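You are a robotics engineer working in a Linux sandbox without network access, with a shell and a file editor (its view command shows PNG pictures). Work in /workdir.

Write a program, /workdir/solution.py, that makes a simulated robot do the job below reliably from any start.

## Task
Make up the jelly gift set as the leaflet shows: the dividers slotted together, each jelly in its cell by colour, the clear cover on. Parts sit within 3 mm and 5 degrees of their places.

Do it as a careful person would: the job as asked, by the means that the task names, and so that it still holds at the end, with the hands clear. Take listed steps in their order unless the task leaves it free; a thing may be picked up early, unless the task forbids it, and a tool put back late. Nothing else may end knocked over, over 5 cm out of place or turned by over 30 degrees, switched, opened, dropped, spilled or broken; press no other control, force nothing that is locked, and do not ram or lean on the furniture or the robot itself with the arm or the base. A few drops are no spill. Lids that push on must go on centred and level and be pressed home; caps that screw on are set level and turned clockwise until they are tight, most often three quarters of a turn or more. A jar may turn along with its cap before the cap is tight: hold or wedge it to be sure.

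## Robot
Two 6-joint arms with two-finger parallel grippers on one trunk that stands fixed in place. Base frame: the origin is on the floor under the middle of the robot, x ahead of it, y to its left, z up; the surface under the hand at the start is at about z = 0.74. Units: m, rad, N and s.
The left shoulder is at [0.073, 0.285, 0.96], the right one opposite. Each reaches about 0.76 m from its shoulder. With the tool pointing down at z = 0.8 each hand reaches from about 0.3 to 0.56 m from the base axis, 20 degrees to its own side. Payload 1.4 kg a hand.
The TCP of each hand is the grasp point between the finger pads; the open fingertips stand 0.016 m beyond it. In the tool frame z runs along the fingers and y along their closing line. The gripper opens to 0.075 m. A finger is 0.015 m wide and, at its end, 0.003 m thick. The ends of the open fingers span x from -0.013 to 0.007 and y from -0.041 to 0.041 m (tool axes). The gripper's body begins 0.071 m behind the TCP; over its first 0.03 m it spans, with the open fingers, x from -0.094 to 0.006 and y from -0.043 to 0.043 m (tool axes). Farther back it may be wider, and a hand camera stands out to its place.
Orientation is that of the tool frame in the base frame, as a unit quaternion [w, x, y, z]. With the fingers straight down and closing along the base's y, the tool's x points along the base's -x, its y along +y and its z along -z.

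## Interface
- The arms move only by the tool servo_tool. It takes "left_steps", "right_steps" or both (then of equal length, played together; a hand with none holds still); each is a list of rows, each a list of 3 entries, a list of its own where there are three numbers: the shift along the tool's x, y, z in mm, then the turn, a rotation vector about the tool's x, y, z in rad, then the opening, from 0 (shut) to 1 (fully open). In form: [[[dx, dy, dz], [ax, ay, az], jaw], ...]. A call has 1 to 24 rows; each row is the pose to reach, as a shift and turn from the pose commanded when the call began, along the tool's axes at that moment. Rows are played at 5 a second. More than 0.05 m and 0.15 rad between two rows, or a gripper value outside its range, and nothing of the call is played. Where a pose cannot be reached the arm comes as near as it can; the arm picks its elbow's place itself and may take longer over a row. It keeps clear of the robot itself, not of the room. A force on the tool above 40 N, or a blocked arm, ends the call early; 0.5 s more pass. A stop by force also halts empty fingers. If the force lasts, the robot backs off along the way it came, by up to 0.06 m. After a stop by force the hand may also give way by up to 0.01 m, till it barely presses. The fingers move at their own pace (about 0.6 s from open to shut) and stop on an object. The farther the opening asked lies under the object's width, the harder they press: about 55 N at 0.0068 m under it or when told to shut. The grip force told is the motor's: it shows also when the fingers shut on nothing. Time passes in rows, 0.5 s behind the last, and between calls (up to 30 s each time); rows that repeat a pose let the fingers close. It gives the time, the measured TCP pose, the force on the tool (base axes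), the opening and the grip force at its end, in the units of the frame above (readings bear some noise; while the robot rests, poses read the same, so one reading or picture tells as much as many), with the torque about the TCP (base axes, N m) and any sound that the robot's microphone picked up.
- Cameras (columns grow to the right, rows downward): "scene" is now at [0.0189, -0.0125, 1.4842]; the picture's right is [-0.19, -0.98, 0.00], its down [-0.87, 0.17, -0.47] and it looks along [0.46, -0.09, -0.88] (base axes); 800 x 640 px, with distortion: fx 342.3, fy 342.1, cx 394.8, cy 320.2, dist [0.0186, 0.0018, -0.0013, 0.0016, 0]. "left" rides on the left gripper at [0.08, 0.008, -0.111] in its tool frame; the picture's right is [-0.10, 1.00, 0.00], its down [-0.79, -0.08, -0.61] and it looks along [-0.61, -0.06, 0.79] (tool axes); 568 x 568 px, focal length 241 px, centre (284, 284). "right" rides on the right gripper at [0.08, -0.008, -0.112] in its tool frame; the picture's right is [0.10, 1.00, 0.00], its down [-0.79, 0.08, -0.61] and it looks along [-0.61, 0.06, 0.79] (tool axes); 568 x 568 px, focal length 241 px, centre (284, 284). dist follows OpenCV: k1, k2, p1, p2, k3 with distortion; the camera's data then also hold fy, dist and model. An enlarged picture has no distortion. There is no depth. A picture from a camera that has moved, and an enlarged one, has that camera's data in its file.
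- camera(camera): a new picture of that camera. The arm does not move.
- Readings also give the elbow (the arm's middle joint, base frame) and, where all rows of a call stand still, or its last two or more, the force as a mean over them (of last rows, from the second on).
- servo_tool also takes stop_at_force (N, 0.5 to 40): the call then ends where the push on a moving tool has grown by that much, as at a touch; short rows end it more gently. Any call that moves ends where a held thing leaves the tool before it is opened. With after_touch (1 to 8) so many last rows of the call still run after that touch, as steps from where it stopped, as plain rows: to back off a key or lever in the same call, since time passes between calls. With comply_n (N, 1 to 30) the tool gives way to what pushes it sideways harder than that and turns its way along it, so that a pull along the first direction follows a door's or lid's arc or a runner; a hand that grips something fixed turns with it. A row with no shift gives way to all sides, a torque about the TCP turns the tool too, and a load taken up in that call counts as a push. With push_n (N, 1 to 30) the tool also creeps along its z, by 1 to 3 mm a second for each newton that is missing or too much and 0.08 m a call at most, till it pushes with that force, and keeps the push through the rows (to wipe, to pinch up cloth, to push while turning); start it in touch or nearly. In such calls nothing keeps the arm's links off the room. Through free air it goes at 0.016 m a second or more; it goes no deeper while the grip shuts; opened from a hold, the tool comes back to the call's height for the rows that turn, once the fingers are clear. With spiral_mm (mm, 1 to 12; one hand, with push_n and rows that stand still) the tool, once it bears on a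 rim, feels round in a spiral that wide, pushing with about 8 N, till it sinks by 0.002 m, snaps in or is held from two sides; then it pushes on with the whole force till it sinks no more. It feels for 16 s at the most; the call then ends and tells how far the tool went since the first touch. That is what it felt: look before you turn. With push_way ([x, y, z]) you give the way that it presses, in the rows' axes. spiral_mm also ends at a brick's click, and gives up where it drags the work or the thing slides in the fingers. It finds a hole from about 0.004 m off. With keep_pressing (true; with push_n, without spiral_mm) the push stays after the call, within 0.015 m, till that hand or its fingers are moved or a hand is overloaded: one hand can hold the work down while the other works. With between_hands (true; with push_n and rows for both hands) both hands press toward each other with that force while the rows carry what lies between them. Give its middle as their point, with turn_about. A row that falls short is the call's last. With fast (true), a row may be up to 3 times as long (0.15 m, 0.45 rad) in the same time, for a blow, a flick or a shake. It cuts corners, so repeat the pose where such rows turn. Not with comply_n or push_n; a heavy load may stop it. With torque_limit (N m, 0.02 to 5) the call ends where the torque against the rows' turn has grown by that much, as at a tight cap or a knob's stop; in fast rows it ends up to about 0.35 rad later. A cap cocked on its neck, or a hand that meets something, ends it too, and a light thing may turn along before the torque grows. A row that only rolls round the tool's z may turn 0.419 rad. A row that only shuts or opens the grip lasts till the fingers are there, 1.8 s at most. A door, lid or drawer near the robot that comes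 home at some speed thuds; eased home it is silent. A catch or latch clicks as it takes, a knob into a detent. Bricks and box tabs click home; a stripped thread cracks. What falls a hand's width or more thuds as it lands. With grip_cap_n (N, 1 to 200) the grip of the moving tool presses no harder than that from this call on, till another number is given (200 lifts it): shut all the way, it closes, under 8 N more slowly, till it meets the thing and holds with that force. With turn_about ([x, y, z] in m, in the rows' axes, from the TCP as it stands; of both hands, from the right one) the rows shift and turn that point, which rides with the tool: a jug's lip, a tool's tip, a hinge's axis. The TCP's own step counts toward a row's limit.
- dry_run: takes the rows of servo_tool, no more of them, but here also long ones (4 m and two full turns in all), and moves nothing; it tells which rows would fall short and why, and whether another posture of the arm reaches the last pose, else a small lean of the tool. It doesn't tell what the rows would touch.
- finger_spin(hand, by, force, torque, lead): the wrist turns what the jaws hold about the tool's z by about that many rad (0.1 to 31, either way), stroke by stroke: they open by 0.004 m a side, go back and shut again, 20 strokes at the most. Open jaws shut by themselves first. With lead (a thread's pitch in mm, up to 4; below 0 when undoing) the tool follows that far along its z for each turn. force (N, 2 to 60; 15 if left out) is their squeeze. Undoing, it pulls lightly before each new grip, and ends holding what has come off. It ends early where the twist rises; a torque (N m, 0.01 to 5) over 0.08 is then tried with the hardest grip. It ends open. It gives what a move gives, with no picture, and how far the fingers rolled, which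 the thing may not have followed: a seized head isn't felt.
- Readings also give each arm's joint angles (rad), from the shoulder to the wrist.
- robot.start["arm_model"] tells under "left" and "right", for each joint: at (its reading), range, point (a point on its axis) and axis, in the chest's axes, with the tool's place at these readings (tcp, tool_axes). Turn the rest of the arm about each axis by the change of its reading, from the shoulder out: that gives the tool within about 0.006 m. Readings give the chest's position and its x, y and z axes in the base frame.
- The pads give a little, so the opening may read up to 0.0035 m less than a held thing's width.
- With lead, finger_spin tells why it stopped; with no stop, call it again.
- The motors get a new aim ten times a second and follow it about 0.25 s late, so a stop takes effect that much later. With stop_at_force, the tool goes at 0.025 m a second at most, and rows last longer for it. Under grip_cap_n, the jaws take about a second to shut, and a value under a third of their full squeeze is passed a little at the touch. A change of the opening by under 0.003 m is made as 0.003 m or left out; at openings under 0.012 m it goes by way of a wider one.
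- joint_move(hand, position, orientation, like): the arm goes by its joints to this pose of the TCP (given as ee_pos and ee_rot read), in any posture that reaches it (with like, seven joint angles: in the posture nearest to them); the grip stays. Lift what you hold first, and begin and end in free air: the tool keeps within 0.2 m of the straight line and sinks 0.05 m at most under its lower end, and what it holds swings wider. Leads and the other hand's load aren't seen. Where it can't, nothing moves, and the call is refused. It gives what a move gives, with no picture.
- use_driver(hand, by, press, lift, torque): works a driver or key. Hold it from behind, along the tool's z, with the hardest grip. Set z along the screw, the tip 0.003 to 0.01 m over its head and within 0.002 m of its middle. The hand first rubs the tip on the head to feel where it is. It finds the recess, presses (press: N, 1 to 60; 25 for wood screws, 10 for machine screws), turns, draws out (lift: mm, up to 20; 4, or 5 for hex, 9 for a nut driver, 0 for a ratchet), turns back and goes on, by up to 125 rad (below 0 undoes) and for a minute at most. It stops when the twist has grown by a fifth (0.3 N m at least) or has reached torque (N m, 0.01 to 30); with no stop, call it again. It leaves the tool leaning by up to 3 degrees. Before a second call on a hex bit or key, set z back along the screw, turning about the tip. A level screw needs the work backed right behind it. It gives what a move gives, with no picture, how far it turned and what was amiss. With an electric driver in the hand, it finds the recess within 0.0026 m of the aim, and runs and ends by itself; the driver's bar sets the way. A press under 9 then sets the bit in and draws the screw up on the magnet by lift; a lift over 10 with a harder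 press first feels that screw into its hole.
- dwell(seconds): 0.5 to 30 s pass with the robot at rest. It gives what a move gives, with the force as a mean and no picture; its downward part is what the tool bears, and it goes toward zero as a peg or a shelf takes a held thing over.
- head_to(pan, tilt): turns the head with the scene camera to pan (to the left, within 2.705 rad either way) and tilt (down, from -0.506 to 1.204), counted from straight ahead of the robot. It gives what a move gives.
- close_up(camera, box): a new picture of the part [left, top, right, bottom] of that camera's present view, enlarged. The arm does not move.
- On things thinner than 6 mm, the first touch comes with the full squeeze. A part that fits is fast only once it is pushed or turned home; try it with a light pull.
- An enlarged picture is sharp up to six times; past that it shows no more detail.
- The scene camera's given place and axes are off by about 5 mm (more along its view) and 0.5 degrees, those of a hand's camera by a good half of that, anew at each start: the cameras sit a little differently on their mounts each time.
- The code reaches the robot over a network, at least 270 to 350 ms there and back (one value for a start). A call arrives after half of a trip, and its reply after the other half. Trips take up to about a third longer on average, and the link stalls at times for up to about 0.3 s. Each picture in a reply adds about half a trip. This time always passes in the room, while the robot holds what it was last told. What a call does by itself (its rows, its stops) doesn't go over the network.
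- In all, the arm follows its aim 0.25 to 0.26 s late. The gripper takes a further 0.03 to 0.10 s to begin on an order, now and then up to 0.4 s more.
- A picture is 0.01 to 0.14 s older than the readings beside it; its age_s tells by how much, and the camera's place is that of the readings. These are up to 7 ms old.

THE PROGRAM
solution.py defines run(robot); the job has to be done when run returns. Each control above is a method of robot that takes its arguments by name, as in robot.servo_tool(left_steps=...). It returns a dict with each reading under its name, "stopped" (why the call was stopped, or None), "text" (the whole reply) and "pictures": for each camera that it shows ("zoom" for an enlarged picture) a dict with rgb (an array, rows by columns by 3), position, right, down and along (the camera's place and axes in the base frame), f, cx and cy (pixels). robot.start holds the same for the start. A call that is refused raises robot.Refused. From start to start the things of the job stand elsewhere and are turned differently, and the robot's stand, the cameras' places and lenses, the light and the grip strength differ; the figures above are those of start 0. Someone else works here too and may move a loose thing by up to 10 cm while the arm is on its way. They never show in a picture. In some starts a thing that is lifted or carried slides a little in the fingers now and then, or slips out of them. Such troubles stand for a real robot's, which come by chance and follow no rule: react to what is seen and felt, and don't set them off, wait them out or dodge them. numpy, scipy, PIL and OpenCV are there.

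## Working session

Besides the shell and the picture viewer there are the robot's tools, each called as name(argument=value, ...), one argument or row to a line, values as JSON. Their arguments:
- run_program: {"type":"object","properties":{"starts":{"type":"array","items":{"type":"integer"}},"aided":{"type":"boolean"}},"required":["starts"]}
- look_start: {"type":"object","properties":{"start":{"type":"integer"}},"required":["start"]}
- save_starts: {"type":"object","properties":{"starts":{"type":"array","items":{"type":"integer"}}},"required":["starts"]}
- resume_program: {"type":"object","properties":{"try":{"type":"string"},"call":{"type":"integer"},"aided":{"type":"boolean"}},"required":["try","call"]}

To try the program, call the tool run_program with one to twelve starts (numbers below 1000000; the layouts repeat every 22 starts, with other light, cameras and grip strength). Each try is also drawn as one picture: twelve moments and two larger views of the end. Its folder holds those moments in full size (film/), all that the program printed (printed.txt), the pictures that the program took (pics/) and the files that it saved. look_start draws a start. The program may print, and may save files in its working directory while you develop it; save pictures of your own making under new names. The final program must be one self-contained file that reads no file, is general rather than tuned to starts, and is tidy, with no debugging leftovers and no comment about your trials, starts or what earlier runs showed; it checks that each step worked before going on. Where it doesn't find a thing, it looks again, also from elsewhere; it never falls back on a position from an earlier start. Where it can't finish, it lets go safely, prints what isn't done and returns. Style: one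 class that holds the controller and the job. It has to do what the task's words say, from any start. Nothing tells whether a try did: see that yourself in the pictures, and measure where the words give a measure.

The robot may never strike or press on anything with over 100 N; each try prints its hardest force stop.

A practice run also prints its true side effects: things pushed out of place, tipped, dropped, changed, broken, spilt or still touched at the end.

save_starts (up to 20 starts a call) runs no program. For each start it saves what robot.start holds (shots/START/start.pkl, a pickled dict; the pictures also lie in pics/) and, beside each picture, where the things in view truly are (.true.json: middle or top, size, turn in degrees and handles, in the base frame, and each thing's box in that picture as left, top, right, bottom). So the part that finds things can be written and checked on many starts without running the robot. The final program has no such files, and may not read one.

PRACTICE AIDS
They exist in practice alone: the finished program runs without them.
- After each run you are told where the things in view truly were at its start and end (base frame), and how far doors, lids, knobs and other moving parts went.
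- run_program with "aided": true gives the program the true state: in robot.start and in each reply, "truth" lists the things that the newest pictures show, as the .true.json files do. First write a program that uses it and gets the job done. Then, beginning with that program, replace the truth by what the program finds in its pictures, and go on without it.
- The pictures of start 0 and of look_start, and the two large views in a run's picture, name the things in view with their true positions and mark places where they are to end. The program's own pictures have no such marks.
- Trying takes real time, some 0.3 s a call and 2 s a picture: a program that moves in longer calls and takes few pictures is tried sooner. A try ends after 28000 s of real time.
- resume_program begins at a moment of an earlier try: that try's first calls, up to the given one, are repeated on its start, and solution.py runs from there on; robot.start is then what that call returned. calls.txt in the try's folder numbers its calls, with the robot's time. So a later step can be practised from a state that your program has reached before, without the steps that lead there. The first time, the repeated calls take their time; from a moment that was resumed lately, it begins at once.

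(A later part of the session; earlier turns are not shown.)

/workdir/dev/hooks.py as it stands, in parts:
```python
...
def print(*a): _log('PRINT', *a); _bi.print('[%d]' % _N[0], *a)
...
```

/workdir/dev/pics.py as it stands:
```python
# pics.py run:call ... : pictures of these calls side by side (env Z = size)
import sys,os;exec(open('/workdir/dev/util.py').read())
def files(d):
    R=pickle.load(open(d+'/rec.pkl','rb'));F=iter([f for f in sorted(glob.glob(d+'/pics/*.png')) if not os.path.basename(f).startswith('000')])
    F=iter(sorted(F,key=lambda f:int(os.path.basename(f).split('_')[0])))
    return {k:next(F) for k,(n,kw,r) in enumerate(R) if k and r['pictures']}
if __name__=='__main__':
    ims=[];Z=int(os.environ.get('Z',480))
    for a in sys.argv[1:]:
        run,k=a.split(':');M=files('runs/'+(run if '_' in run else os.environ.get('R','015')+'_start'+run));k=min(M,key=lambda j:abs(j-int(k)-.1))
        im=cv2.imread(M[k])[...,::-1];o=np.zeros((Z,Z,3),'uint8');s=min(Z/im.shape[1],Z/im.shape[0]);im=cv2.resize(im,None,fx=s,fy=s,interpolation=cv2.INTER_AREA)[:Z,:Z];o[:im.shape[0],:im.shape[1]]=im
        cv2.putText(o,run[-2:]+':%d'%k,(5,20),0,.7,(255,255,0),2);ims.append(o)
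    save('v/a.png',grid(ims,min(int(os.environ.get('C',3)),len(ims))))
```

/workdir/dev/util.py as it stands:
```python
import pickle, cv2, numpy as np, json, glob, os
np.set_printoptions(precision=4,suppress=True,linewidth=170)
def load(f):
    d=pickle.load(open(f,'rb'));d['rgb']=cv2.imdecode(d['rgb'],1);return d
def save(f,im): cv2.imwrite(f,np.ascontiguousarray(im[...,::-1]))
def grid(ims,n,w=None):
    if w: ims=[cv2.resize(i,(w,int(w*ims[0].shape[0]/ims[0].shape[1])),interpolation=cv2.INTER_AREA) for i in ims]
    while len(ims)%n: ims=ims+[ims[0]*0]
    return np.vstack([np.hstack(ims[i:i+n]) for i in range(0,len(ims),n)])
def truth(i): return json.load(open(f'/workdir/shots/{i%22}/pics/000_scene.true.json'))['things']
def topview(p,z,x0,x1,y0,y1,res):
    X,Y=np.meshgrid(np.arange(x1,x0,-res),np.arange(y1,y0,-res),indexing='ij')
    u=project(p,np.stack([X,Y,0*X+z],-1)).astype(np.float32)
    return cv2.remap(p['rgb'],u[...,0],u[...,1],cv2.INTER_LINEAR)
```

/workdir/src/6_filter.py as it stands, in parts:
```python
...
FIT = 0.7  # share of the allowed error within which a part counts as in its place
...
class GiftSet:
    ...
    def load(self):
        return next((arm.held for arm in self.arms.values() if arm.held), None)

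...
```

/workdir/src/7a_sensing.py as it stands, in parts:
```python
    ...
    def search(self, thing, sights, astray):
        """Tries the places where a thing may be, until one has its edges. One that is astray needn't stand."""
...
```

run_program(
  starts=[26,28,29,30,36,37,38,39,40,41,42,43],
  aided=true,
)

```text
start 26: the program ran to its end; ended at 952 s after 548 calls; force stops 0; side effects: none; picture: runs/017_start26/film.png
truly, at the start (base frame, m): wooden gift tray middle [0.555, -0.066, 0.757], turned -94.0 degrees; long divider middle [0.375, -0.059, 0.762], turned -90.0 degrees; long divider middle [0.411, -0.059, 0.762], turned -90.0 degrees; short divider middle [0.351, 0.293, 0.762], turned -109.0 degrees; short divider middle [0.385, 0.281, 0.762], turned -109.0 degrees; short divider middle [0.419, 0.269, 0.762], turned -109.0 degrees; orange jelly middle [0.406, -0.318, 0.762], turned 105.0 degrees; purple jelly middle [0.4, -0.234, 0.762], turned -106.0 degrees; green jelly middle [0.572, -0.242, 0.762], turned -92.0 degrees; pink jelly middle [0.377, -0.402, 0.762], turned 108.0 degrees; yellow jelly middle [0.562, -0.492, 0.762], turned 145.0 degrees; red jelly middle [0.626, -0.36, 0.762], turned 99.0 degrees; red jelly middle [0.478, -0.504, 0.762], turned 49.0 degrees; yellow jelly middle [0.486, -0.411, 0.762], turned -92.0 degrees; pink jelly middle [0.482, -0.24, 0.762], turned -32.0 degrees; green jelly middle [0.394, -0.512, 0.762], turned 101.0 degrees
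truly, at the end (base frame, m): wooden gift tray middle [0.527, -0.042, 0.757], turned -93.0 degrees; long divider middle [0.554, -0.044, 0.76], turned -93.0 degrees; long divider middle [0.5, -0.041, 0.76], turned -93.0 degrees; short divider middle [0.53, 0.012, 0.76], turned 177.0 degrees; short divider middle [0.524, -0.096, 0.76], turned 177.0 degrees; orange jelly middle [0.586, 0.036, 0.768], turned -148.0 degrees; purple jelly middle [0.471, -0.066, 0.768], turned -131.0 degrees; green jelly middle [0.474, -0.012, 0.768], turned -149.0 degrees; pink jelly middle [0.478, 0.041, 0.768], turned 121.0 degrees; yellow jelly middle [0.523, -0.124, 0.768], turned -152.0 degrees; red jelly middle [0.526, -0.068, 0.768], turned 56.0 degrees; red jelly middle [0.528, -0.016, 0.768], turned 127.0 degrees; yellow jelly middle [0.532, 0.038, 0.768], turned -15.0 degrees; pink jelly middle [0.577, -0.126, 0.768], turned 1.0 degrees; green jelly middle [0.58, -0.073, 0.768], turned 127.0 degrees; purple jelly middle [0.583, -0.019, 0.768], turned -59.0 degrees
[401] the pink is not where it should be
[452] the purple doesn't come up: stopped in row 7 (right hand): the held thing left the tool; the commanded pose is now the measured one
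[548] The gift set is made up.
calls 548, 951 s, cpu 135 s; found 21; misfits co0.31 sh0.08 sh0.15 sh0.12 lo0.04 lo0.03 or0.11 or0.44 pu0.33 pu0.22 gr0.51 gr0.19 pi0.22 pi0.47 ye0.32 ye0.51 re0.63 re0.24

start 28: the program ran to its end; ended at 956 s after 596 calls; force stops 0; side effects: none; picture: runs/017_start28/film.png
truly, at the start (base frame, m): wooden gift tray middle [0.541, -0.028, 0.757], turned 169.0 degrees; long divider middle [0.29, -0.037, 0.762], turned -79.0 degrees; long divider middle [0.325, -0.03, 0.762], turned -79.0 degrees; short divider middle [0.299, 0.234, 0.762], turned -94.0 degrees; short divider middle [0.335, 0.231, 0.762], turned -94.0 degrees; short divider middle [0.37, 0.228, 0.762], turned -94.0 degrees; orange jelly middle [0.296, -0.31, 0.762], turned -92.0 degrees; purple jelly middle [0.339, -0.193, 0.762], turned -47.0 degrees; green jelly middle [0.645, -0.26, 0.762], turned -88.0 degrees; pink jelly middle [0.299, -0.412, 0.762], turned -106.0 degrees; yellow jelly middle [0.554, -0.437, 0.762], turned -127.0 degrees; red jelly middle [0.524, -0.198, 0.762], turned 87.0 degrees; red jelly middle [0.448, -0.471, 0.762], turned -52.0 degrees; yellow jelly middle [0.372, -0.373, 0.762], turned -63.0 degrees; pink jelly middle [0.519, -0.313, 0.762], turned -157.0 degrees; green jelly middle [0.33, -0.492, 0.762], turned -90.0 degrees
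truly, at the end (base frame, m): wooden gift tray middle [0.55, -0.019, 0.757], turned 170.0 degrees; long divider middle [0.546, -0.045, 0.76], turned 170.0 degrees; long divider middle [0.555, 0.008, 0.76], turned -10.0 degrees; short divider middle [0.604, -0.028, 0.76], turned -100.0 degrees; short divider middle [0.55, -0.018, 0.76], turned -100.0 degrees; short divider middle [0.497, -0.01, 0.76], turned -100.0 degrees; orange jelly middle [0.48, 0.049, 0.768], turned 25.0 degrees; purple jelly middle [0.533, 0.039, 0.768], turned -19.0 degrees; green jelly middle [0.586, 0.029, 0.768], turned -60.0 degrees; pink jelly middle [0.461, -0.057, 0.768], turned 34.0 degrees; yellow jelly middle [0.631, -0.033, 0.768], turned -55.0 degrees; red jelly middle [0.577, -0.024, 0.768], turned 91.0 degrees; red jelly middle [0.525, -0.014, 0.768], turned 5.0 degrees; yellow jelly middle [0.471, -0.005, 0.768], turned -81.0 degrees; pink jelly middle [0.64, 0.021, 0.768], turned -93.0 degrees; green jelly middle [0.514, -0.068, 0.768], turned -85.0 degrees
[596] The gift set is made up.
calls 596, 954 s, cpu 152 s; found 21; misfits co0.31 sh0.06 sh0.09 sh0.17 lo0.08 lo0.11 or0.43 or0.24 pu0.28 pu0.42 gr0.23 gr0.56 pi0.46 pi0.17 ye0.21 ye0.37 re0.28 re0.53

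start 29: the program ran to its end; ended at 1079 s after 609 calls; force stops 0; side effects: none; picture: runs/017_start29/film.png
truly, at the start (base frame, m): wooden gift tray middle [0.518, -0.04, 0.757], turned -95.0 degrees; long divider middle [0.338, -0.04, 0.762], turned -80.0 degrees; long divider middle [0.373, -0.034, 0.762], turned -80.0 degrees; short divider middle [0.291, 0.232, 0.762], turned -88.0 degrees; short divider middle [0.327, 0.233, 0.762], turned -88.0 degrees; short divider middle [0.363, 0.235, 0.762], turned -88.0 degrees; orange jelly middle [0.298, -0.288, 0.762], turned -112.0 degrees; purple jelly middle [0.339, -0.195, 0.762], turned -100.0 degrees; green jelly middle [0.576, -0.248, 0.762], turned -35.0 degrees; pink jelly middle [0.302, -0.393, 0.762], turned -59.0 degrees; yellow jelly middle [0.511, -0.421, 0.762], turned -67.0 degrees; red jelly middle [0.59, -0.389, 0.762], turned 89.0 degrees; red jelly middle [0.436, -0.502, 0.762], turned -79.0 degrees; yellow jelly middle [0.435, -0.412, 0.762], turned -84.0 degrees; pink jelly middle [0.469, -0.233, 0.762], turned 149.0 degrees; green jelly middle [0.348, -0.464, 0.762], turned -80.0 degrees
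truly, at the end (base frame, m): wooden gift tray middle [0.544, -0.036, 0.757], turned -95.0 degrees; long divider middle [0.571, -0.039, 0.76], turned -95.0 degrees; long divider middle [0.517, -0.034, 0.76], turned -95.0 degrees; short divider middle [0.544, -0.036, 0.76], turned 175.0 degrees; short divider middle [0.549, 0.018, 0.76], turned -5.0 degrees; short divider middle [0.539, -0.09, 0.76], turned 175.0 degrees; orange jelly middle [0.605, 0.039, 0.768], turned -117.0 degrees; purple jelly middle [0.489, -0.057, 0.768], turned -9.0 degrees; green jelly middle [0.595, -0.069, 0.768], turned -4.0 degrees; pink jelly middle [0.498, 0.048, 0.768], turned 77.0 degrees; yellow jelly middle [0.552, 0.043, 0.768], turned 17.0 degrees; red jelly middle [0.541, -0.065, 0.768], turned 136.0 degrees; red jelly middle [0.546, -0.01, 0.768], turned 13.0 degrees; yellow jelly middle [0.537, -0.118, 0.768], turned -75.0 degrees; pink jelly middle [0.589, -0.122, 0.768], turned -150.0 degrees; green jelly middle [0.493, -0.006, 0.768], turned 56.0 degrees
[214] the tray is not where it should be
[609] The gift set is made up.
calls 609, 1078 s, cpu 157 s; found 21; misfits co0.20 sh0.47 sh0.52 sh0.31 lo0.02 lo0.06 or0.44 or0.21 pu0.40 pu0.62 gr0.43 gr0.50 pi0.52 pi0.51 ye0.21 ye0.53 re0.27 re0.58

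start 30: the program ran to its end; ended at 893 s after 532 calls; force stops 0; side effects: none; picture: runs/017_start30/film.png
truly, at the start (base frame, m): wooden gift tray middle [0.509, -0.125, 0.757], turned -3.0 degrees; long divider middle [0.295, -0.104, 0.762], turned -100.0 degrees; long divider middle [0.331, -0.11, 0.762], turned -100.0 degrees; short divider middle [0.291, 0.151, 0.762], turned -94.0 degrees; short divider middle [0.327, 0.148, 0.762], turned -94.0 degrees; short divider middle [0.363, 0.146, 0.762], turned -94.0 degrees; orange jelly middle [0.315, -0.365, 0.762], turned -31.0 degrees; purple jelly middle [0.334, -0.262, 0.762], turned -106.0 degrees; green jelly middle [0.5, -0.274, 0.762], turned -168.0 degrees; pink jelly middle [0.356, -0.482, 0.762], turned -64.0 degrees; yellow jelly middle [0.525, -0.472, 0.762], turned 130.0 degrees; red jelly middle [0.601, -0.325, 0.762], turned -61.0 degrees; red jelly middle [0.454, -0.518, 0.762], turned -179.0 degrees; yellow jelly middle [0.514, -0.387, 0.762], turned -82.0 degrees; pink jelly middle [0.406, -0.282, 0.762], turned -164.0 degrees; green jelly middle [0.332, -0.554, 0.762], turned 83.0 degrees
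truly, at the end (base frame, m): wooden gift tray middle [0.51, -0.125, 0.757], turned -3.0 degrees; long divider middle [0.509, -0.152, 0.76], turned 177.0 degrees; long divider middle [0.512, -0.098, 0.76], turned 177.0 degrees; short divider middle [0.565, -0.128, 0.76], turned -93.0 degrees; short divider middle [0.51, -0.125, 0.76], turned -93.0 degrees; short divider middle [0.457, -0.122, 0.76], turned -93.0 degrees; orange jelly middle [0.431, -0.067, 0.768], turned -12.0 degrees; purple jelly middle [0.485, -0.071, 0.768], turned 161.0 degrees; green jelly middle [0.54, -0.073, 0.768], turned -141.0 degrees; pink jelly middle [0.594, -0.076, 0.768], turned 75.0 degrees; yellow jelly middle [0.431, -0.122, 0.768], turned -166.0 degrees; red jelly middle [0.483, -0.124, 0.768], turned -109.0 degrees; red jelly middle [0.537, -0.127, 0.768], turned -106.0 degrees; yellow jelly middle [0.591, -0.13, 0.768], turned -25.0 degrees; pink jelly middle [0.427, -0.176, 0.768], turned -122.0 degrees; green jelly middle [0.481, -0.177, 0.768], turned 169.0 degrees
[532] The gift set is made up.
calls 532, 892 s, cpu 133 s; found 21; misfits co0.32 sh0.17 sh0.18 sh0.13 lo0.03 lo0.07 or0.29 or0.47 pu0.58 pu0.38 gr0.39 gr0.17 pi0.19 pi0.34 ye0.33 ye0.34 re0.33 re0.16

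start 36: the program ran to its end; ended at 945 s after 567 calls; force stops 0; side effects: none; picture: runs/017_start36/film.png
truly, at the start (base frame, m): wooden gift tray middle [0.537, -0.103, 0.757], turned -90.0 degrees; long divider middle [0.308, -0.03, 0.762], turned -69.0 degrees; long divider middle [0.341, -0.017, 0.762], turned -69.0 degrees; short divider middle [0.322, 0.207, 0.762], turned -88.0 degrees; short divider middle [0.358, 0.209, 0.762], turned -88.0 degrees; short divider middle [0.394, 0.21, 0.762], turned -88.0 degrees; orange jelly middle [0.294, -0.367, 0.762], turned -76.0 degrees; purple jelly middle [0.333, -0.272, 0.762], turned 109.0 degrees; green jelly middle [0.51, -0.32, 0.762], turned -117.0 degrees; pink jelly middle [0.321, -0.461, 0.762], turned -83.0 degrees; yellow jelly middle [0.538, -0.455, 0.762], turned -79.0 degrees; red jelly middle [0.641, -0.401, 0.762], turned -66.0 degrees; red jelly middle [0.431, -0.541, 0.762], turned -103.0 degrees; yellow jelly middle [0.442, -0.461, 0.762], turned -111.0 degrees; pink jelly middle [0.426, -0.293, 0.762], turned -100.0 degrees; green jelly middle [0.353, -0.544, 0.762], turned -99.0 degrees
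truly, at the end (base frame, m): wooden gift tray middle [0.541, -0.087, 0.757], turned -89.0 degrees; long divider middle [0.514, -0.087, 0.76], turned 91.0 degrees; long divider middle [0.568, -0.087, 0.76], turned -89.0 degrees; short divider middle [0.54, -0.033, 0.76], turned -179.0 degrees; short divider middle [0.541, -0.087, 0.76], turned -179.0 degrees; short divider middle [0.542, -0.141, 0.76], turned -179.0 degrees; orange jelly middle [0.593, -0.006, 0.768], turned -84.0 degrees; purple jelly middle [0.489, -0.116, 0.768], turned -19.0 degrees; green jelly middle [0.595, -0.114, 0.768], turned -42.0 degrees; pink jelly middle [0.486, -0.007, 0.768], turned 14.0 degrees; yellow jelly middle [0.543, -0.169, 0.768], turned -4.0 degrees; red jelly middle [0.541, -0.115, 0.768], turned -14.0 degrees; red jelly middle [0.54, -0.06, 0.768], turned -21.0 degrees; yellow jelly middle [0.54, -0.007, 0.768], turned -89.0 degrees; pink jelly middle [0.596, -0.167, 0.768], turned -3.0 degrees; green jelly middle [0.486, -0.062, 0.768], turned -17.0 degrees
[66] the tray is not where it should be
[567] The gift set is made up.
calls 567, 944 s, cpu 145 s; found 21; misfits co0.49 sh0.11 sh0.18 sh0.16 lo0.07 lo0.02 or0.66 or0.20 pu0.51 pu0.62 gr0.32 gr0.35 pi0.28 pi0.34 ye0.33 ye0.43 re0.27 re0.49

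start 37: the program ran to its end; ended at 1065 s after 594 calls; force stops 0; side effects: none; picture: runs/017_start37/film.png
truly, at the start (base frame, m): wooden gift tray middle [0.491, -0.043, 0.757], turned -93.0 degrees; long divider middle [0.312, -0.037, 0.762], turned -89.0 degrees; long divider middle [0.348, -0.036, 0.762], turned -89.0 degrees; short divider middle [0.287, 0.269, 0.762], turned -84.0 degrees; short divider middle [0.323, 0.273, 0.762], turned -84.0 degrees; short divider middle [0.359, 0.277, 0.762], turned -84.0 degrees; orange jelly middle [0.413, -0.327, 0.762], turned -89.0 degrees; purple jelly middle [0.329, -0.266, 0.762], turned 20.0 degrees; green jelly middle [0.648, -0.113, 0.762], turned 178.0 degrees; pink jelly middle [0.324, -0.362, 0.762], turned -65.0 degrees; yellow jelly middle [0.708, -0.414, 0.762], turned 139.0 degrees; red jelly middle [0.641, -0.251, 0.762], turned 2.0 degrees; red jelly middle [0.425, -0.499, 0.762], turned -104.0 degrees; yellow jelly middle [0.447, -0.416, 0.762], turned -92.0 degrees; pink jelly middle [0.479, -0.232, 0.762], turned 64.0 degrees; green jelly middle [0.344, -0.445, 0.762], turned -108.0 degrees
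truly, at the end (base frame, m): wooden gift tray middle [0.501, -0.042, 0.757], turned -93.0 degrees; long divider middle [0.474, -0.04, 0.76], turned -93.0 degrees; long divider middle [0.528, -0.043, 0.76], turned -93.0 degrees; short divider middle [0.498, -0.096, 0.76], turned 177.0 degrees; short divider middle [0.504, 0.012, 0.76], turned -3.0 degrees; short divider middle [0.501, -0.042, 0.76], turned -3.0 degrees; orange jelly middle [0.443, -0.12, 0.768], turned -41.0 degrees; purple jelly middle [0.446, -0.066, 0.768], turned -29.0 degrees; green jelly middle [0.449, -0.013, 0.768], turned -156.0 degrees; pink jelly middle [0.551, -0.127, 0.768], turned -139.0 degrees; yellow jelly middle [0.498, -0.123, 0.768], turned -172.0 degrees; red jelly middle [0.5, -0.07, 0.768], turned 35.0 degrees; red jelly middle [0.503, -0.016, 0.768], turned -33.0 degrees; yellow jelly middle [0.505, 0.037, 0.768], turned -81.0 degrees; pink jelly middle [0.452, 0.041, 0.768], turned -75.0 degrees; green jelly middle [0.553, -0.073, 0.768], turned 30.0 degrees
[549] the left hand was stopped: stopped in row 10 (left hand): the force on the tool changed by as much as was asked; the commanded pose now lies on the row's line, as far along as the tool got
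[594] The gift set is made up.
calls 594, 1064 s, cpu 150 s; found 21; misfits co0.24 sh0.08 sh0.12 sh0.08 lo0.06 lo0.05 or0.21 or0.60 pu0.21 pu0.31 gr0.39 gr0.28 pi0.33 pi0.30 ye0.65 ye0.48 re0.43 re0.32

start 38: the program ran to its end; ended at 1161 s after 707 calls; force stops 0; side effects: none; picture: runs/017_start38/film.png
truly, at the start (base frame, m): wooden gift tray middle [0.602, -0.032, 0.757], turned -84.0 degrees; long divider middle [0.332, -0.036, 0.762], turned -88.0 degrees; long divider middle [0.368, -0.034, 0.762], turned -88.0 degrees; short divider middle [0.365, 0.178, 0.762], turned -87.0 degrees; short divider middle [0.401, 0.18, 0.762], turned -87.0 degrees; short divider middle [0.437, 0.182, 0.762], turned -87.0 degrees; orange jelly middle [0.352, -0.303, 0.762], turned -23.0 degrees; purple jelly middle [0.381, -0.217, 0.762], turned 19.0 degrees; green jelly middle [0.613, -0.231, 0.762], turned -139.0 degrees; pink jelly middle [0.396, -0.389, 0.762], turned -97.0 degrees; yellow jelly middle [0.692, -0.287, 0.762], turned -114.0 degrees; red jelly middle [0.748, -0.378, 0.762], turned 3.0 degrees; red jelly middle [0.491, -0.509, 0.762], turned 10.0 degrees; yellow jelly middle [0.511, -0.414, 0.762], turned -65.0 degrees; pink jelly middle [0.454, -0.215, 0.762], turned -76.0 degrees; green jelly middle [0.407, -0.519, 0.762], turned -55.0 degrees
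truly, at the end (base frame, m): wooden gift tray middle [0.573, -0.023, 0.757], turned -108.0 degrees; long divider middle [0.547, -0.014, 0.76], turned -108.0 degrees; long divider middle [0.598, -0.031, 0.76], turned -108.0 degrees; short divider middle [0.589, 0.029, 0.76], turned -18.0 degrees; short divider middle [0.572, -0.022, 0.76], turned -18.0 degrees; short divider middle [0.557, -0.074, 0.76], turned -18.0 degrees; orange jelly middle [0.648, 0.038, 0.768], turned 6.0 degrees; purple jelly middle [0.513, -0.032, 0.768], turned 91.0 degrees; green jelly middle [0.528, 0.019, 0.768], turned -112.0 degrees; pink jelly middle [0.545, 0.07, 0.768], turned 6.0 degrees; yellow jelly middle [0.548, -0.099, 0.768], turned -86.0 degrees; red jelly middle [0.563, -0.048, 0.768], turned 24.0 degrees; red jelly middle [0.581, 0.003, 0.768], turned 38.0 degrees; yellow jelly middle [0.597, 0.054, 0.768], turned 8.0 degrees; pink jelly middle [0.599, -0.115, 0.768], turned -94.0 degrees; green jelly middle [0.615, -0.064, 0.768], turned -42.0 degrees
[707] The gift set is made up.
calls 707, 1160 s, cpu 177 s; found 21; misfits co0.15 sh0.11 sh0.10 sh0.32 lo0.01 lo0.03 or0.53 or0.41 pu0.54 pu0.22 gr0.39 gr0.64 pi0.61 pi0.60 ye0.24 ye0.28 re0.16 re0.48

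start 39: the program ran to its end; ended at 854 s after 487 calls; force stops 0; side effects: none; picture: runs/017_start39/film.png
truly, at the start (base frame, m): wooden gift tray middle [0.52, -0.135, 0.757], turned -83.0 degrees; long divider middle [0.338, -0.051, 0.762], turned -96.0 degrees; long divider middle [0.374, -0.054, 0.762], turned -96.0 degrees; short divider middle [0.286, 0.167, 0.762], turned -94.0 degrees; short divider middle [0.322, 0.165, 0.762], turned -94.0 degrees; short divider middle [0.358, 0.162, 0.762], turned -94.0 degrees; orange jelly middle [0.366, -0.422, 0.762], turned -76.0 degrees; purple jelly middle [0.339, -0.257, 0.762], turned -95.0 degrees; green jelly middle [0.635, -0.341, 0.762], turned -43.0 degrees; pink jelly middle [0.299, -0.499, 0.762], turned -79.0 degrees; yellow jelly middle [0.626, -0.507, 0.762], turned 60.0 degrees; red jelly middle [0.552, -0.366, 0.762], turned -164.0 degrees; red jelly middle [0.455, -0.595, 0.762], turned -153.0 degrees; yellow jelly middle [0.505, -0.521, 0.762], turned -2.0 degrees; pink jelly middle [0.393, -0.344, 0.762], turned -108.0 degrees; green jelly middle [0.432, -0.498, 0.762], turned -124.0 degrees
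truly, at the end (base frame, m): wooden gift tray middle [0.52, -0.135, 0.757], turned -83.0 degrees; long divider middle [0.547, -0.132, 0.76], turned 97.0 degrees; long divider middle [0.494, -0.138, 0.76], turned -83.0 degrees; short divider middle [0.514, -0.081, 0.76], turned -173.0 degrees; short divider middle [0.521, -0.135, 0.76], turned -173.0 degrees; short divider middle [0.527, -0.188, 0.76], turned -173.0 degrees; orange jelly middle [0.564, -0.048, 0.768], turned -91.0 degrees; purple jelly middle [0.47, -0.168, 0.768], turned 145.0 degrees; green jelly middle [0.464, -0.116, 0.768], turned -73.0 degrees; pink jelly middle [0.458, -0.062, 0.768], turned -140.0 degrees; yellow jelly middle [0.53, -0.216, 0.768], turned 134.0 degrees; red jelly middle [0.524, -0.161, 0.768], turned -105.0 degrees; red jelly middle [0.517, -0.108, 0.768], turned -63.0 degrees; yellow jelly middle [0.51, -0.055, 0.768], turned 58.0 degrees; pink jelly middle [0.584, -0.207, 0.768], turned 11.0 degrees; green jelly middle [0.577, -0.155, 0.768], turned -64.0 degrees
[487] The gift set is made up.
calls 487, 852 s, cpu 122 s; found 21; misfits co0.28 sh0.09 sh0.10 sh0.11 lo0.05 lo0.09 or0.19 or0.31 pu0.23 pu0.30 gr0.36 gr0.36 pi0.49 pi0.47 ye0.22 ye0.28 re0.18 re0.15

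start 40: the program ran to its end; ended at 1109 s after 623 calls; force stops 0; side effects: none; picture: runs/017_start40/film.png
truly, at the start (base frame, m): wooden gift tray middle [0.551, -0.011, 0.757], turned -94.0 degrees; long divider middle [0.354, -0.042, 0.762], turned -99.0 degrees; long divider middle [0.39, -0.048, 0.762], turned -99.0 degrees; short divider middle [0.348, 0.253, 0.762], turned -81.0 degrees; short divider middle [0.383, 0.258, 0.762], turned -81.0 degrees; short divider middle [0.419, 0.264, 0.762], turned -81.0 degrees; orange jelly middle [0.349, -0.28, 0.762], turned -104.0 degrees; purple jelly middle [0.388, -0.206, 0.762], turned -95.0 degrees; green jelly middle [0.701, -0.226, 0.762], turned 111.0 degrees; pink jelly middle [0.421, -0.395, 0.762], turned -105.0 degrees; yellow jelly middle [0.697, -0.336, 0.762], turned -154.0 degrees; red jelly middle [0.611, -0.197, 0.762], turned -69.0 degrees; red jelly middle [0.584, -0.326, 0.762], turned -117.0 degrees; yellow jelly middle [0.504, -0.382, 0.762], turned -58.0 degrees; pink jelly middle [0.53, -0.196, 0.762], turned 162.0 degrees; green jelly middle [0.341, -0.397, 0.762], turned -65.0 degrees
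truly, at the end (base frame, m): wooden gift tray middle [0.528, 0.002, 0.757], turned -94.0 degrees; long divider middle [0.501, 0.004, 0.76], turned -94.0 degrees; long divider middle [0.555, 0.0, 0.76], turned -94.0 degrees; short divider middle [0.532, 0.056, 0.76], turned -4.0 degrees; short divider middle [0.528, 0.002, 0.76], turned -4.0 degrees; short divider middle [0.525, -0.051, 0.76], turned -4.0 degrees; orange jelly middle [0.469, -0.075, 0.768], turned -147.0 degrees; purple jelly middle [0.473, -0.021, 0.768], turned -116.0 degrees; green jelly middle [0.475, 0.032, 0.768], turned 142.0 degrees; pink jelly middle [0.48, 0.086, 0.768], turned -110.0 degrees; yellow jelly middle [0.522, -0.079, 0.768], turned -106.0 degrees; red jelly middle [0.526, -0.025, 0.768], turned -37.0 degrees; red jelly middle [0.53, 0.029, 0.768], turned -69.0 degrees; yellow jelly middle [0.534, 0.082, 0.768], turned 34.0 degrees; pink jelly middle [0.576, -0.081, 0.768], turned -174.0 degrees; green jelly middle [0.58, -0.029, 0.768], turned -70.0 degrees
[248] the tray is not where it should be
[623] The gift set is made up.
calls 623, 1107 s, cpu 159 s; found 21; misfits co0.14 sh0.18 sh0.04 sh0.15 lo0.11 lo0.03 or0.64 or0.17 pu0.54 pu0.33 gr0.41 gr0.31 pi0.20 pi0.66 ye0.41 ye0.24 re0.38 re0.18

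start 41: the program ran to its end; ended at 858 s after 489 calls; force stops 0; side effects: none; picture: runs/017_start41/film.png
truly, at the start (base frame, m): wooden gift tray middle [0.488, -0.059, 0.757], turned -83.0 degrees; long divider middle [0.267, -0.043, 0.762], turned -111.0 degrees; long divider middle [0.301, -0.056, 0.762], turned -111.0 degrees; short divider middle [0.247, 0.238, 0.762], turned -107.0 degrees; short divider middle [0.282, 0.227, 0.762], turned -107.0 degrees; short divider middle [0.316, 0.217, 0.762], turned -107.0 degrees; orange jelly middle [0.314, -0.311, 0.762], turned -97.0 degrees; purple jelly middle [0.299, -0.206, 0.762], turned 70.0 degrees; green jelly middle [0.57, -0.318, 0.762], turned 176.0 degrees; pink jelly middle [0.259, -0.403, 0.762], turned 57.0 degrees; yellow jelly middle [0.484, -0.484, 0.762], turned -176.0 degrees; red jelly middle [0.501, -0.235, 0.762], turned -91.0 degrees; red jelly middle [0.402, -0.495, 0.762], turned -179.0 degrees; yellow jelly middle [0.348, -0.404, 0.762], turned -145.0 degrees; pink jelly middle [0.381, -0.25, 0.762], turned -101.0 degrees; green jelly middle [0.264, -0.478, 0.762], turned 178.0 degrees
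truly, at the end (base frame, m): wooden gift tray middle [0.489, -0.06, 0.757], turned -83.0 degrees; long divider middle [0.462, -0.063, 0.76], turned -83.0 degrees; long divider middle [0.516, -0.056, 0.76], turned -83.0 degrees; short divider middle [0.489, -0.059, 0.76], turned -173.0 degrees; short divider middle [0.495, -0.114, 0.76], turned -173.0 degrees; short divider middle [0.482, -0.006, 0.76], turned -173.0 degrees; orange jelly middle [0.533, 0.028, 0.768], turned 14.0 degrees; purple jelly middle [0.439, -0.092, 0.768], turned 18.0 degrees; green jelly middle [0.546, -0.08, 0.768], turned -124.0 degrees; pink jelly middle [0.426, 0.014, 0.768], turned -131.0 degrees; yellow jelly middle [0.479, 0.019, 0.768], turned -116.0 degrees; red jelly middle [0.486, -0.033, 0.768], turned -46.0 degrees; red jelly middle [0.492, -0.087, 0.768], turned -117.0 degrees; yellow jelly middle [0.499, -0.14, 0.768], turned -77.0 degrees; pink jelly middle [0.552, -0.133, 0.768], turned -116.0 degrees; green jelly middle [0.433, -0.04, 0.768], turned -167.0 degrees
[196] the orange doesn't come up: stopped in row 5 (right hand): the held thing left the tool; the commanded pose is now the measured one
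[329] the red doesn't come up: stopped in row 7 (right hand): the held thing left the tool; the commanded pose is now the measured one
[489] The gift set is made up.
calls 489, 857 s, cpu 119 s; found 21; misfits co0.31 sh0.11 sh0.15 sh0.12 lo0.08 lo0.11 or0.30 or0.16 pu0.28 pu0.28 gr0.37 gr0.13 pi0.35 pi0.33 ye0.12 ye0.51 re0.14 re0.16

start 42: the program ran to its end; ended at 895 s after 523 calls; force stops 0; side effects: none; picture: runs/017_start42/film.png
truly, at the start (base frame, m): wooden gift tray middle [0.533, 0.014, 0.757], turned -93.0 degrees; long divider middle [0.312, -0.032, 0.762], turned -106.0 degrees; long divider middle [0.346, -0.041, 0.762], turned -106.0 degrees; short divider middle [0.295, 0.307, 0.762], turned -94.0 degrees; short divider middle [0.331, 0.304, 0.762], turned -94.0 degrees; short divider middle [0.367, 0.301, 0.762], turned -94.0 degrees; orange jelly middle [0.291, -0.221, 0.762], turned -89.0 degrees; purple jelly middle [0.365, -0.194, 0.762], turned -86.0 degrees; green jelly middle [0.628, -0.194, 0.762], turned 42.0 degrees; pink jelly middle [0.334, -0.307, 0.762], turned -55.0 degrees; yellow jelly middle [0.634, -0.3, 0.762], turned -135.0 degrees; red jelly middle [0.539, -0.291, 0.762], turned -66.0 degrees; red jelly middle [0.372, -0.387, 0.762], turned -98.0 degrees; yellow jelly middle [0.446, -0.365, 0.762], turned -55.0 degrees; pink jelly middle [0.544, -0.182, 0.762], turned -93.0 degrees; green jelly middle [0.357, -0.468, 0.762], turned -35.0 degrees
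truly, at the end (base frame, m): wooden gift tray middle [0.505, 0.032, 0.757], turned -92.0 degrees; long divider middle [0.532, 0.031, 0.76], turned -92.0 degrees; long divider middle [0.478, 0.033, 0.76], turned -92.0 degrees; short divider middle [0.507, 0.086, 0.76], turned 178.0 degrees; short divider middle [0.505, 0.032, 0.76], turned 178.0 degrees; short divider middle [0.504, -0.022, 0.76], turned 178.0 degrees; orange jelly middle [0.561, 0.111, 0.768], turned -40.0 degrees; purple jelly middle [0.558, 0.057, 0.768], turned -74.0 degrees; green jelly middle [0.452, 0.059, 0.768], turned 77.0 degrees; pink jelly middle [0.454, 0.114, 0.768], turned -80.0 degrees; yellow jelly middle [0.502, -0.05, 0.768], turned -93.0 degrees; red jelly middle [0.505, 0.058, 0.768], turned 7.0 degrees; red jelly middle [0.503, 0.006, 0.768], turned -101.0 degrees; yellow jelly middle [0.508, 0.112, 0.768], turned -58.0 degrees; pink jelly middle [0.557, -0.051, 0.768], turned -67.0 degrees; green jelly middle [0.559, 0.002, 0.768], turned -23.0 degrees
[523] The gift set is made up.
calls 523, 894 s, cpu 132 s; found 21; misfits co0.31 sh0.15 sh0.16 sh0.09 lo0.11 lo0.05 or0.31 or0.34 pu0.35 pu0.60 gr0.40 gr0.48 pi0.42 pi0.22 ye0.57 ye0.23 re0.36 re0.43

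start 43: the program ran to its end; ended at 939 s after 532 calls; force stops 0; side effects: none; picture: runs/017_start43/film.png
truly, at the start (base frame, m): wooden gift tray middle [0.488, -0.037, 0.757], turned -85.0 degrees; long divider middle [0.298, -0.066, 0.762], turned -82.0 degrees; long divider middle [0.334, -0.061, 0.762], turned -82.0 degrees; short divider middle [0.301, 0.213, 0.762], turned -84.0 degrees; short divider middle [0.337, 0.217, 0.762], turned -84.0 degrees; short divider middle [0.373, 0.22, 0.762], turned -84.0 degrees; orange jelly middle [0.362, -0.326, 0.762], turned 146.0 degrees; purple jelly middle [0.328, -0.243, 0.762], turned 32.0 degrees; green jelly middle [0.649, -0.248, 0.762], turned 177.0 degrees; pink jelly middle [0.284, -0.401, 0.762], turned -92.0 degrees; yellow jelly middle [0.648, -0.42, 0.762], turned 170.0 degrees; red jelly middle [0.542, -0.333, 0.762], turned 142.0 degrees; red jelly middle [0.427, -0.497, 0.762], turned -100.0 degrees; yellow jelly middle [0.511, -0.418, 0.762], turned -130.0 degrees; pink jelly middle [0.448, -0.235, 0.762], turned 30.0 degrees; green jelly middle [0.311, -0.483, 0.762], turned -112.0 degrees
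truly, at the end (base frame, m): wooden gift tray middle [0.487, -0.033, 0.757], turned -85.0 degrees; long divider middle [0.46, -0.035, 0.76], turned -85.0 degrees; long divider middle [0.514, -0.03, 0.76], turned -85.0 degrees; short divider middle [0.492, -0.086, 0.76], turned -175.0 degrees; short divider middle [0.488, -0.033, 0.76], turned 5.0 degrees; short divider middle [0.482, 0.021, 0.76], turned 5.0 degrees; orange jelly middle [0.44, -0.118, 0.768], turned 121.0 degrees; purple jelly middle [0.436, -0.064, 0.768], turned -24.0 degrees; green jelly middle [0.432, -0.012, 0.768], turned -141.0 degrees; pink jelly middle [0.426, 0.042, 0.768], turned 78.0 degrees; yellow jelly middle [0.493, -0.114, 0.768], turned -125.0 degrees; red jelly middle [0.49, -0.061, 0.768], turned -160.0 degrees; red jelly middle [0.485, -0.007, 0.768], turned -51.0 degrees; yellow jelly middle [0.48, 0.046, 0.768], turned -73.0 degrees; pink jelly middle [0.549, -0.108, 0.768], turned 58.0 degrees; green jelly middle [0.544, -0.056, 0.768], turned 42.0 degrees
[532] The gift set is made up.
calls 532, 938 s, cpu 131 s; found 21; misfits co0.47 sh0.14 sh0.06 sh0.17 lo0.08 lo0.12 or0.66 or0.18 pu0.27 pu0.41 gr0.30 gr0.56 pi0.53 pi0.43 ye0.67 ye0.44 re0.34 re0.30
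```

```bash
cd /workdir && cat > dev/check.py <<'EOF'
# true end errors (mm) in the tray's frame, from the last truths of an aided run
import pickle,sys,glob,numpy as np
P=(("orange","purple","green","pink"),("yellow","red","red","yellow"),("pink","green","purple","orange"))
pl=[(c,(j-1.5)*54,(1-i)*54,768) for i,r in enumerate(P) for j,c in enumerate(r)]+[('long',0,y,760) for y in(27,-27)]+[('short',x,0,760) for x in(-54,0,54)]
for d in sorted(glob.glob('runs/'+sys.argv[1]+'_*'),key=lambda d:int(d.split('start')[1])):
    R=pickle.load(open(d+'/rec.pkl','rb'));T=[r['truth'] for n,k,r in R if r.get('truth') and r['pictures']][-6:]
    tray=[t for tr in T for t in tr if 'tray' in t['name']][-1];a=np.radians(tray['yaw']);M=np.array([[np.cos(a),np.sin(a)],[-np.sin(a),np.cos(a)]]);E={}
    for tr in T:
        for t in tr:
            p=np.r_[M@(np.array(t['centre'][:2])-tray['centre'][:2]),t['centre'][2]]*1e3;c=[q for q in pl if t['name'].startswith(q[0])]
            if c: q=min(c,key=lambda q:np.linalg.norm(p-q[1:]));E[q]=(np.linalg.norm(p-q[1:]),t['tilt'])
    j=sorted(e[0] for q,e in E.items() if q[3]==768)
    print(d[5:],len(E),'jellies max %.1f %.1f med %.1f'%(j[-1],j[-2],np.median(j)),'dividers %.1f'%max(e[0] for q,e in E.items() if q[3]==760),'tilt',max(e[1] for e in E.values()),'| ways',open(d+'/log.txt').read().count(' WAY '))
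EOF
python3 dev/check.py 017
```

```text
017_start26 15 jellies max 1.3 1.2 med 1.0 dividers 1.0 tilt 0 | ways 22
017_start28 15 jellies max 1.6 1.2 med 0.8 dividers 1.0 tilt 0 | ways 18
017_start29 15 jellies max 2.2 1.9 med 1.6 dividers 0.7 tilt 0 | ways 20
017_start30 15 jellies max 2.3 1.6 med 0.9 dividers 1.1 tilt 0 | ways 18
017_start36 15 jellies max 1.9 1.2 med 1.1 dividers 0.5 tilt 0 | ways 20
017_start37 15 jellies max 1.9 1.3 med 1.1 dividers 0.6 tilt 0 | ways 22
017_start38 15 jellies max 2.0 1.8 med 1.6 dividers 1.4 tilt 0 | ways 25
017_start39 15 jellies max 1.9 1.7 med 0.6 dividers 1.0 tilt 0 | ways 18
017_start40 15 jellies max 1.6 1.2 med 0.6 dividers 1.2 tilt 0 | ways 22
017_start41 15 jellies max 1.4 1.4 med 0.7 dividers 1.0 tilt 0 | ways 20
017_start42 15 jellies max 1.9 1.9 med 1.2 dividers 0.9 tilt 0 | ways 20
017_start43 15 jellies max 1.7 1.7 med 1.1 dividers 1.0 tilt 0 | ways 18
```

View /workdir/runs/017_start36/film.png

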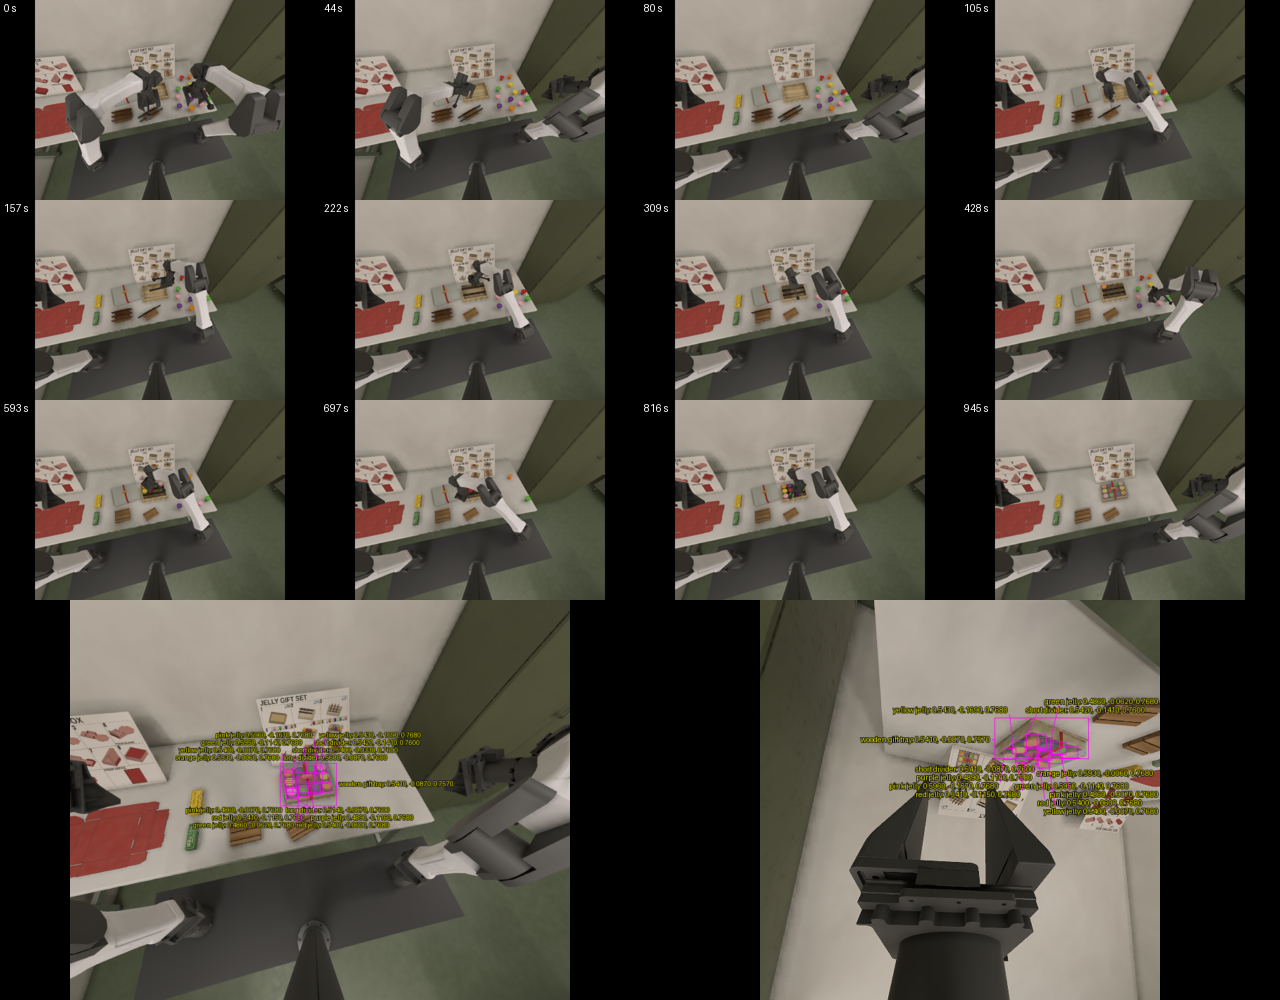

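```bash
cd /workdir && python3 - <<'EOF'
import pickle,glob,collections
C=collections.Counter()
for f in glob.glob('runs/017*/rec.pkl')[:4]:
    for n,k,r in pickle.load(open(f,'rb')):
        for t in r.get('truth') or []: C[t['name']]+=1
print(dict(C))
EOF
W=150 dev/L 017_start36 540 570 'WAY|servo|FIT|see|SURV' | tail -16; rm -f v/a.png; R=017 Z=420 python3 dev/pics.py 36:558 36:559 36:560 36:563 36:566 43:525
```

```text
{'wooden gift tray': 2108, 'long divider': 4216, 'short divider': 6324, 'orange jelly': 2108, 'purple jelly': 2108, 'green jelly': 4216, 'pink jelly': 4216, 'yellow jelly': 4216, 'red jelly': 4216}
544 see srl tr71/66/75 co*80/82/76
545 servo l 7 (1.3 -0.4 1.1) F(-6 2 -2) w13.5 
548 see srl tr67/63/68 co*75/72/70
549 servo l 8 (-2.9 -0.5 -0.1) F(-1 1 -1) w13.5 
552 see srl tr70/68/66 co*70/71/81
553 servo l 6 (11.1 0.5 8.6) F(1 -0 -0) w13.5 
556 see srl tr69/67/- co*82/70/64 re'42
557 servo l 8 (17.4 0.4 12.4) F(-2 2 2) w13.5 
560 see srl tr69/82/- co*67/70/73 or'26 pu'38 re'41 re'42
561 servo l 1 (0.0 0.0 0.0) F(-1 1 1) w27.6 
562 servo l 7 (-32.8 -2.5 -21.9) F(-1 0 -1) w27.6 
563 see l tr54 co'79 or'35 pu'35
563 FIT co 0.31(0.8 0.3 0.3)0.3 
564 servo l 8 (-31.6 -5.5 -24.0) F(4 -2 1) w27.6 
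565 servo l 22 (115.2 -212.3 -509.5) F(0 -0 -1) w27.6 
567 SURVEY missing []
```

View /workdir/v/a.png

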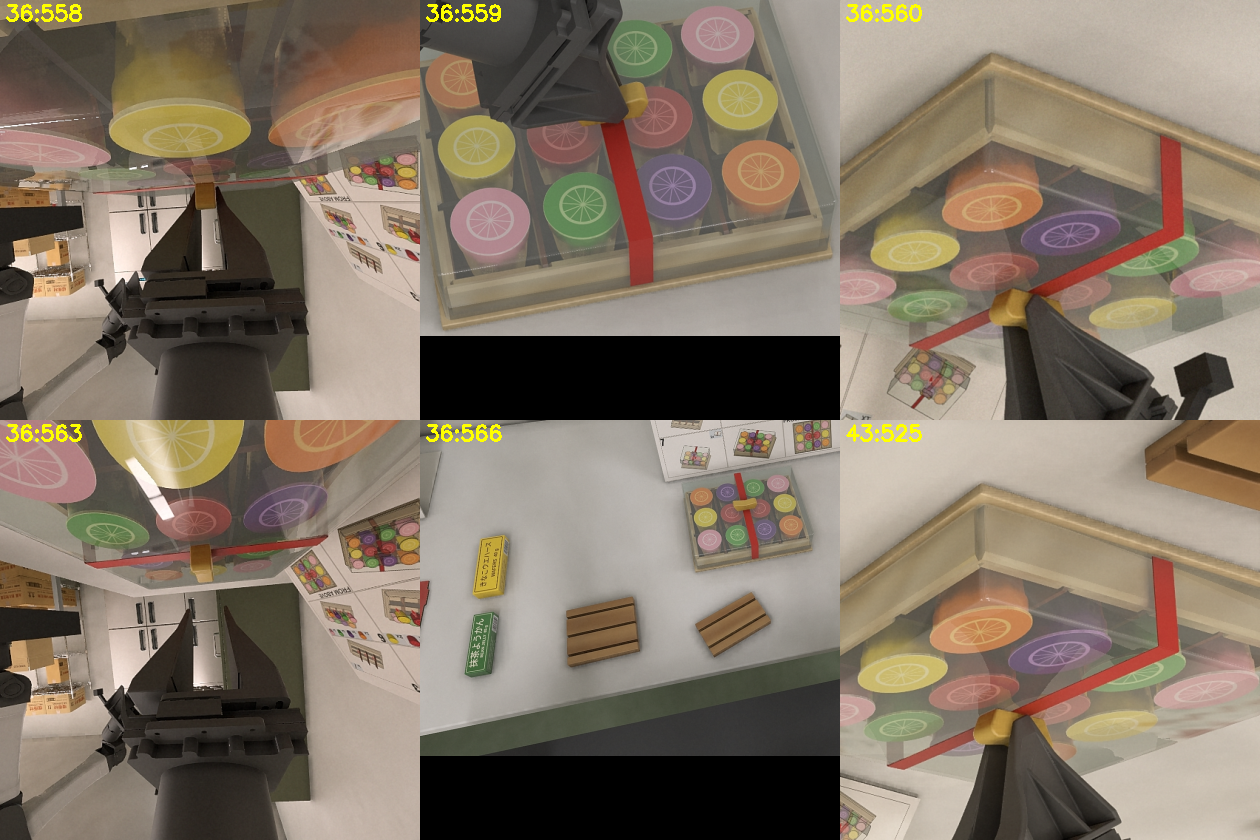

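```bash
cd /workdir; cp -r src dev/src_017; cat > dev/extra.py <<'EOF'
import sys,glob,re
for d in sorted(glob.glob('runs/'+sys.argv[1]+'_*'),key=lambda d:int(d.split('start')[1])):
    o=[];way=None
    for l in open(d+'/log.txt'):
        w=l.split()
        if ' WAY ' in l:
            way=w;n=0
            if 'TABLE' in l: o.append('%s:%s>table'%(w[0],w[3]))
            elif float(w[6])>7: o.append('%s:%s cost%s'%(w[0],w[3],w[6]))
        if ' FIT ' in l and way[-1]!='TABLE' and len(w)>4 and w[3]!='est-true':
            m=re.search(r'FIT (\w+) ([\d.]+)',l)
            if m and float(m[2])>=.7: o.append('%s:%s fit%s(t%s%s)'%(w[0],m[1],m[2],way[8],way[4][0]))
        if 'STOP' in l or 'stopped in' in l and 'servo' in l or 'out of reach' in l: o.append(w[0]+':STOP')
        if ' find ' in l: o.append('%s:find %s %s'%(w[0],w[3][:2],w[4]))
    print(d[-3:].lstrip('t'),' '.join(o))
EOF
python3 dev/extra.py 017; dev/L 017_start37 536 556 | uniq
```

```text
26 32:tray>table 334:re fit0.82(t20r) 408:find pi 1 452:STOP 460:find pu 1
28 
29 291:or fit0.77(t45l)
30 
36 
37 549:STOP 556:find co 1
38 33:tray>table 263:or fit0.81(t50l) 324:pu fit1.30(t45r) 348:or fit0.98(t55r) 372:or fit0.83(t55r) 430:pu fit1.01(t50r)
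39 
40 33:tray>table 270:or fit0.90(t12r) 503:gr fit1.54(t50r)
41 196:STOP 204:find or 1 329:STOP 337:find re 1
42 34:tray>table 351:re fit0.82(t25r)
43 
536 see slr tr71/73/66 or*94/95/90
536 miss (1.1 1.6) h1.3 ih (1.9 -0.1 0.2)(0.1 -0.4 0.1) et (-1.2 -1.2 0.3) tilt 0.7/0
537 servo r 1 (0.0 0.0 0.0) F(-2 -1 1) w51.5 
538 servo r 8 (-10.5 -0.0 -39.4) F(0 1 -1) w51.5 
539 see r tr74 or'88
539 FIT or 0.18(0.1 0.5 0.2)0.4 et (-1.1 -1.7 0.2) tilt 0.4/0
540 servo r 7 (-10.7 0.4 -37.9) F(0 1 -0) w51.5 
541 servo r 24 (344.9 -172.7 -260.4) F(-0 0 1) w51.5 
542 servo r 1 (-0.0 0.0 0.1) F(1 -0 2) w51.5 
544 SURVEY missing []
544 WAY cover left cost 1.6 tilt 35 from (536 264 810) to (497 -49 746) 
545 servo l 15 (-4.8 -21.4 345.5) F(1 0 1) w29.7 
546 see l tr47 co45 or'37 pu'27 gr'38 ye'36 re'24 re'26
547 servo l 13 (23.6 1.8 32.7) F(-5 -0 15) w29.5 
548 see l tr20 co47 or'26 pu'12 gr'13 pi'14 ye'11 ye'22 re'0 re'10
548 miss (9.3 13.6)
549 servo l 11 (5.1 -3.4 4.1) F(-1 1 2) w29.7 STOP10 the force on the tool cha
549 PRINT the left hand was stopped: STOP10 the force on the tool cha
550 servo l 8 (-24.8 -0.2 -31.5) F(-2 1 -1) w29.7 
551 servo l 14 (8.1 -136.6 -311.8) F(2 2 1) w29.7 
556 find cover 1 [81, 80, 78] (561 261 775) 
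556 SURVEY missing []
556 WAY cover left cost 2.7 tilt 30 from (557 259 812) to (497 -49 746) 
```

```bash
cd /workdir && rm -f v/a.png; R=017 Z=420 python3 dev/pics.py 37:543 37:546 37:548 37:552; dev/L 017_start37 0 35 'see|tips|SURV' | cut -c1-100; (python3 dev/replay.py runs/017_start37 >/dev/null 2>&1 &);  (python3 dev/replay.py runs/017_start38 >/dev/null 2>&1 &)
```

```text
6 SURVEY missing []
8 see l tr72
9 tips 0.8
11 see l tr69
12 tips 0.78
14 see l tr72
15 tips 0.71
17 see l tr69
18 tips 0.46
22 see r tr72
23 tips 0.82
25 see r tr71
26 tips 0.79
28 see r tr69
29 tips 0.7
31 see r tr62
32 tips 0.69
```

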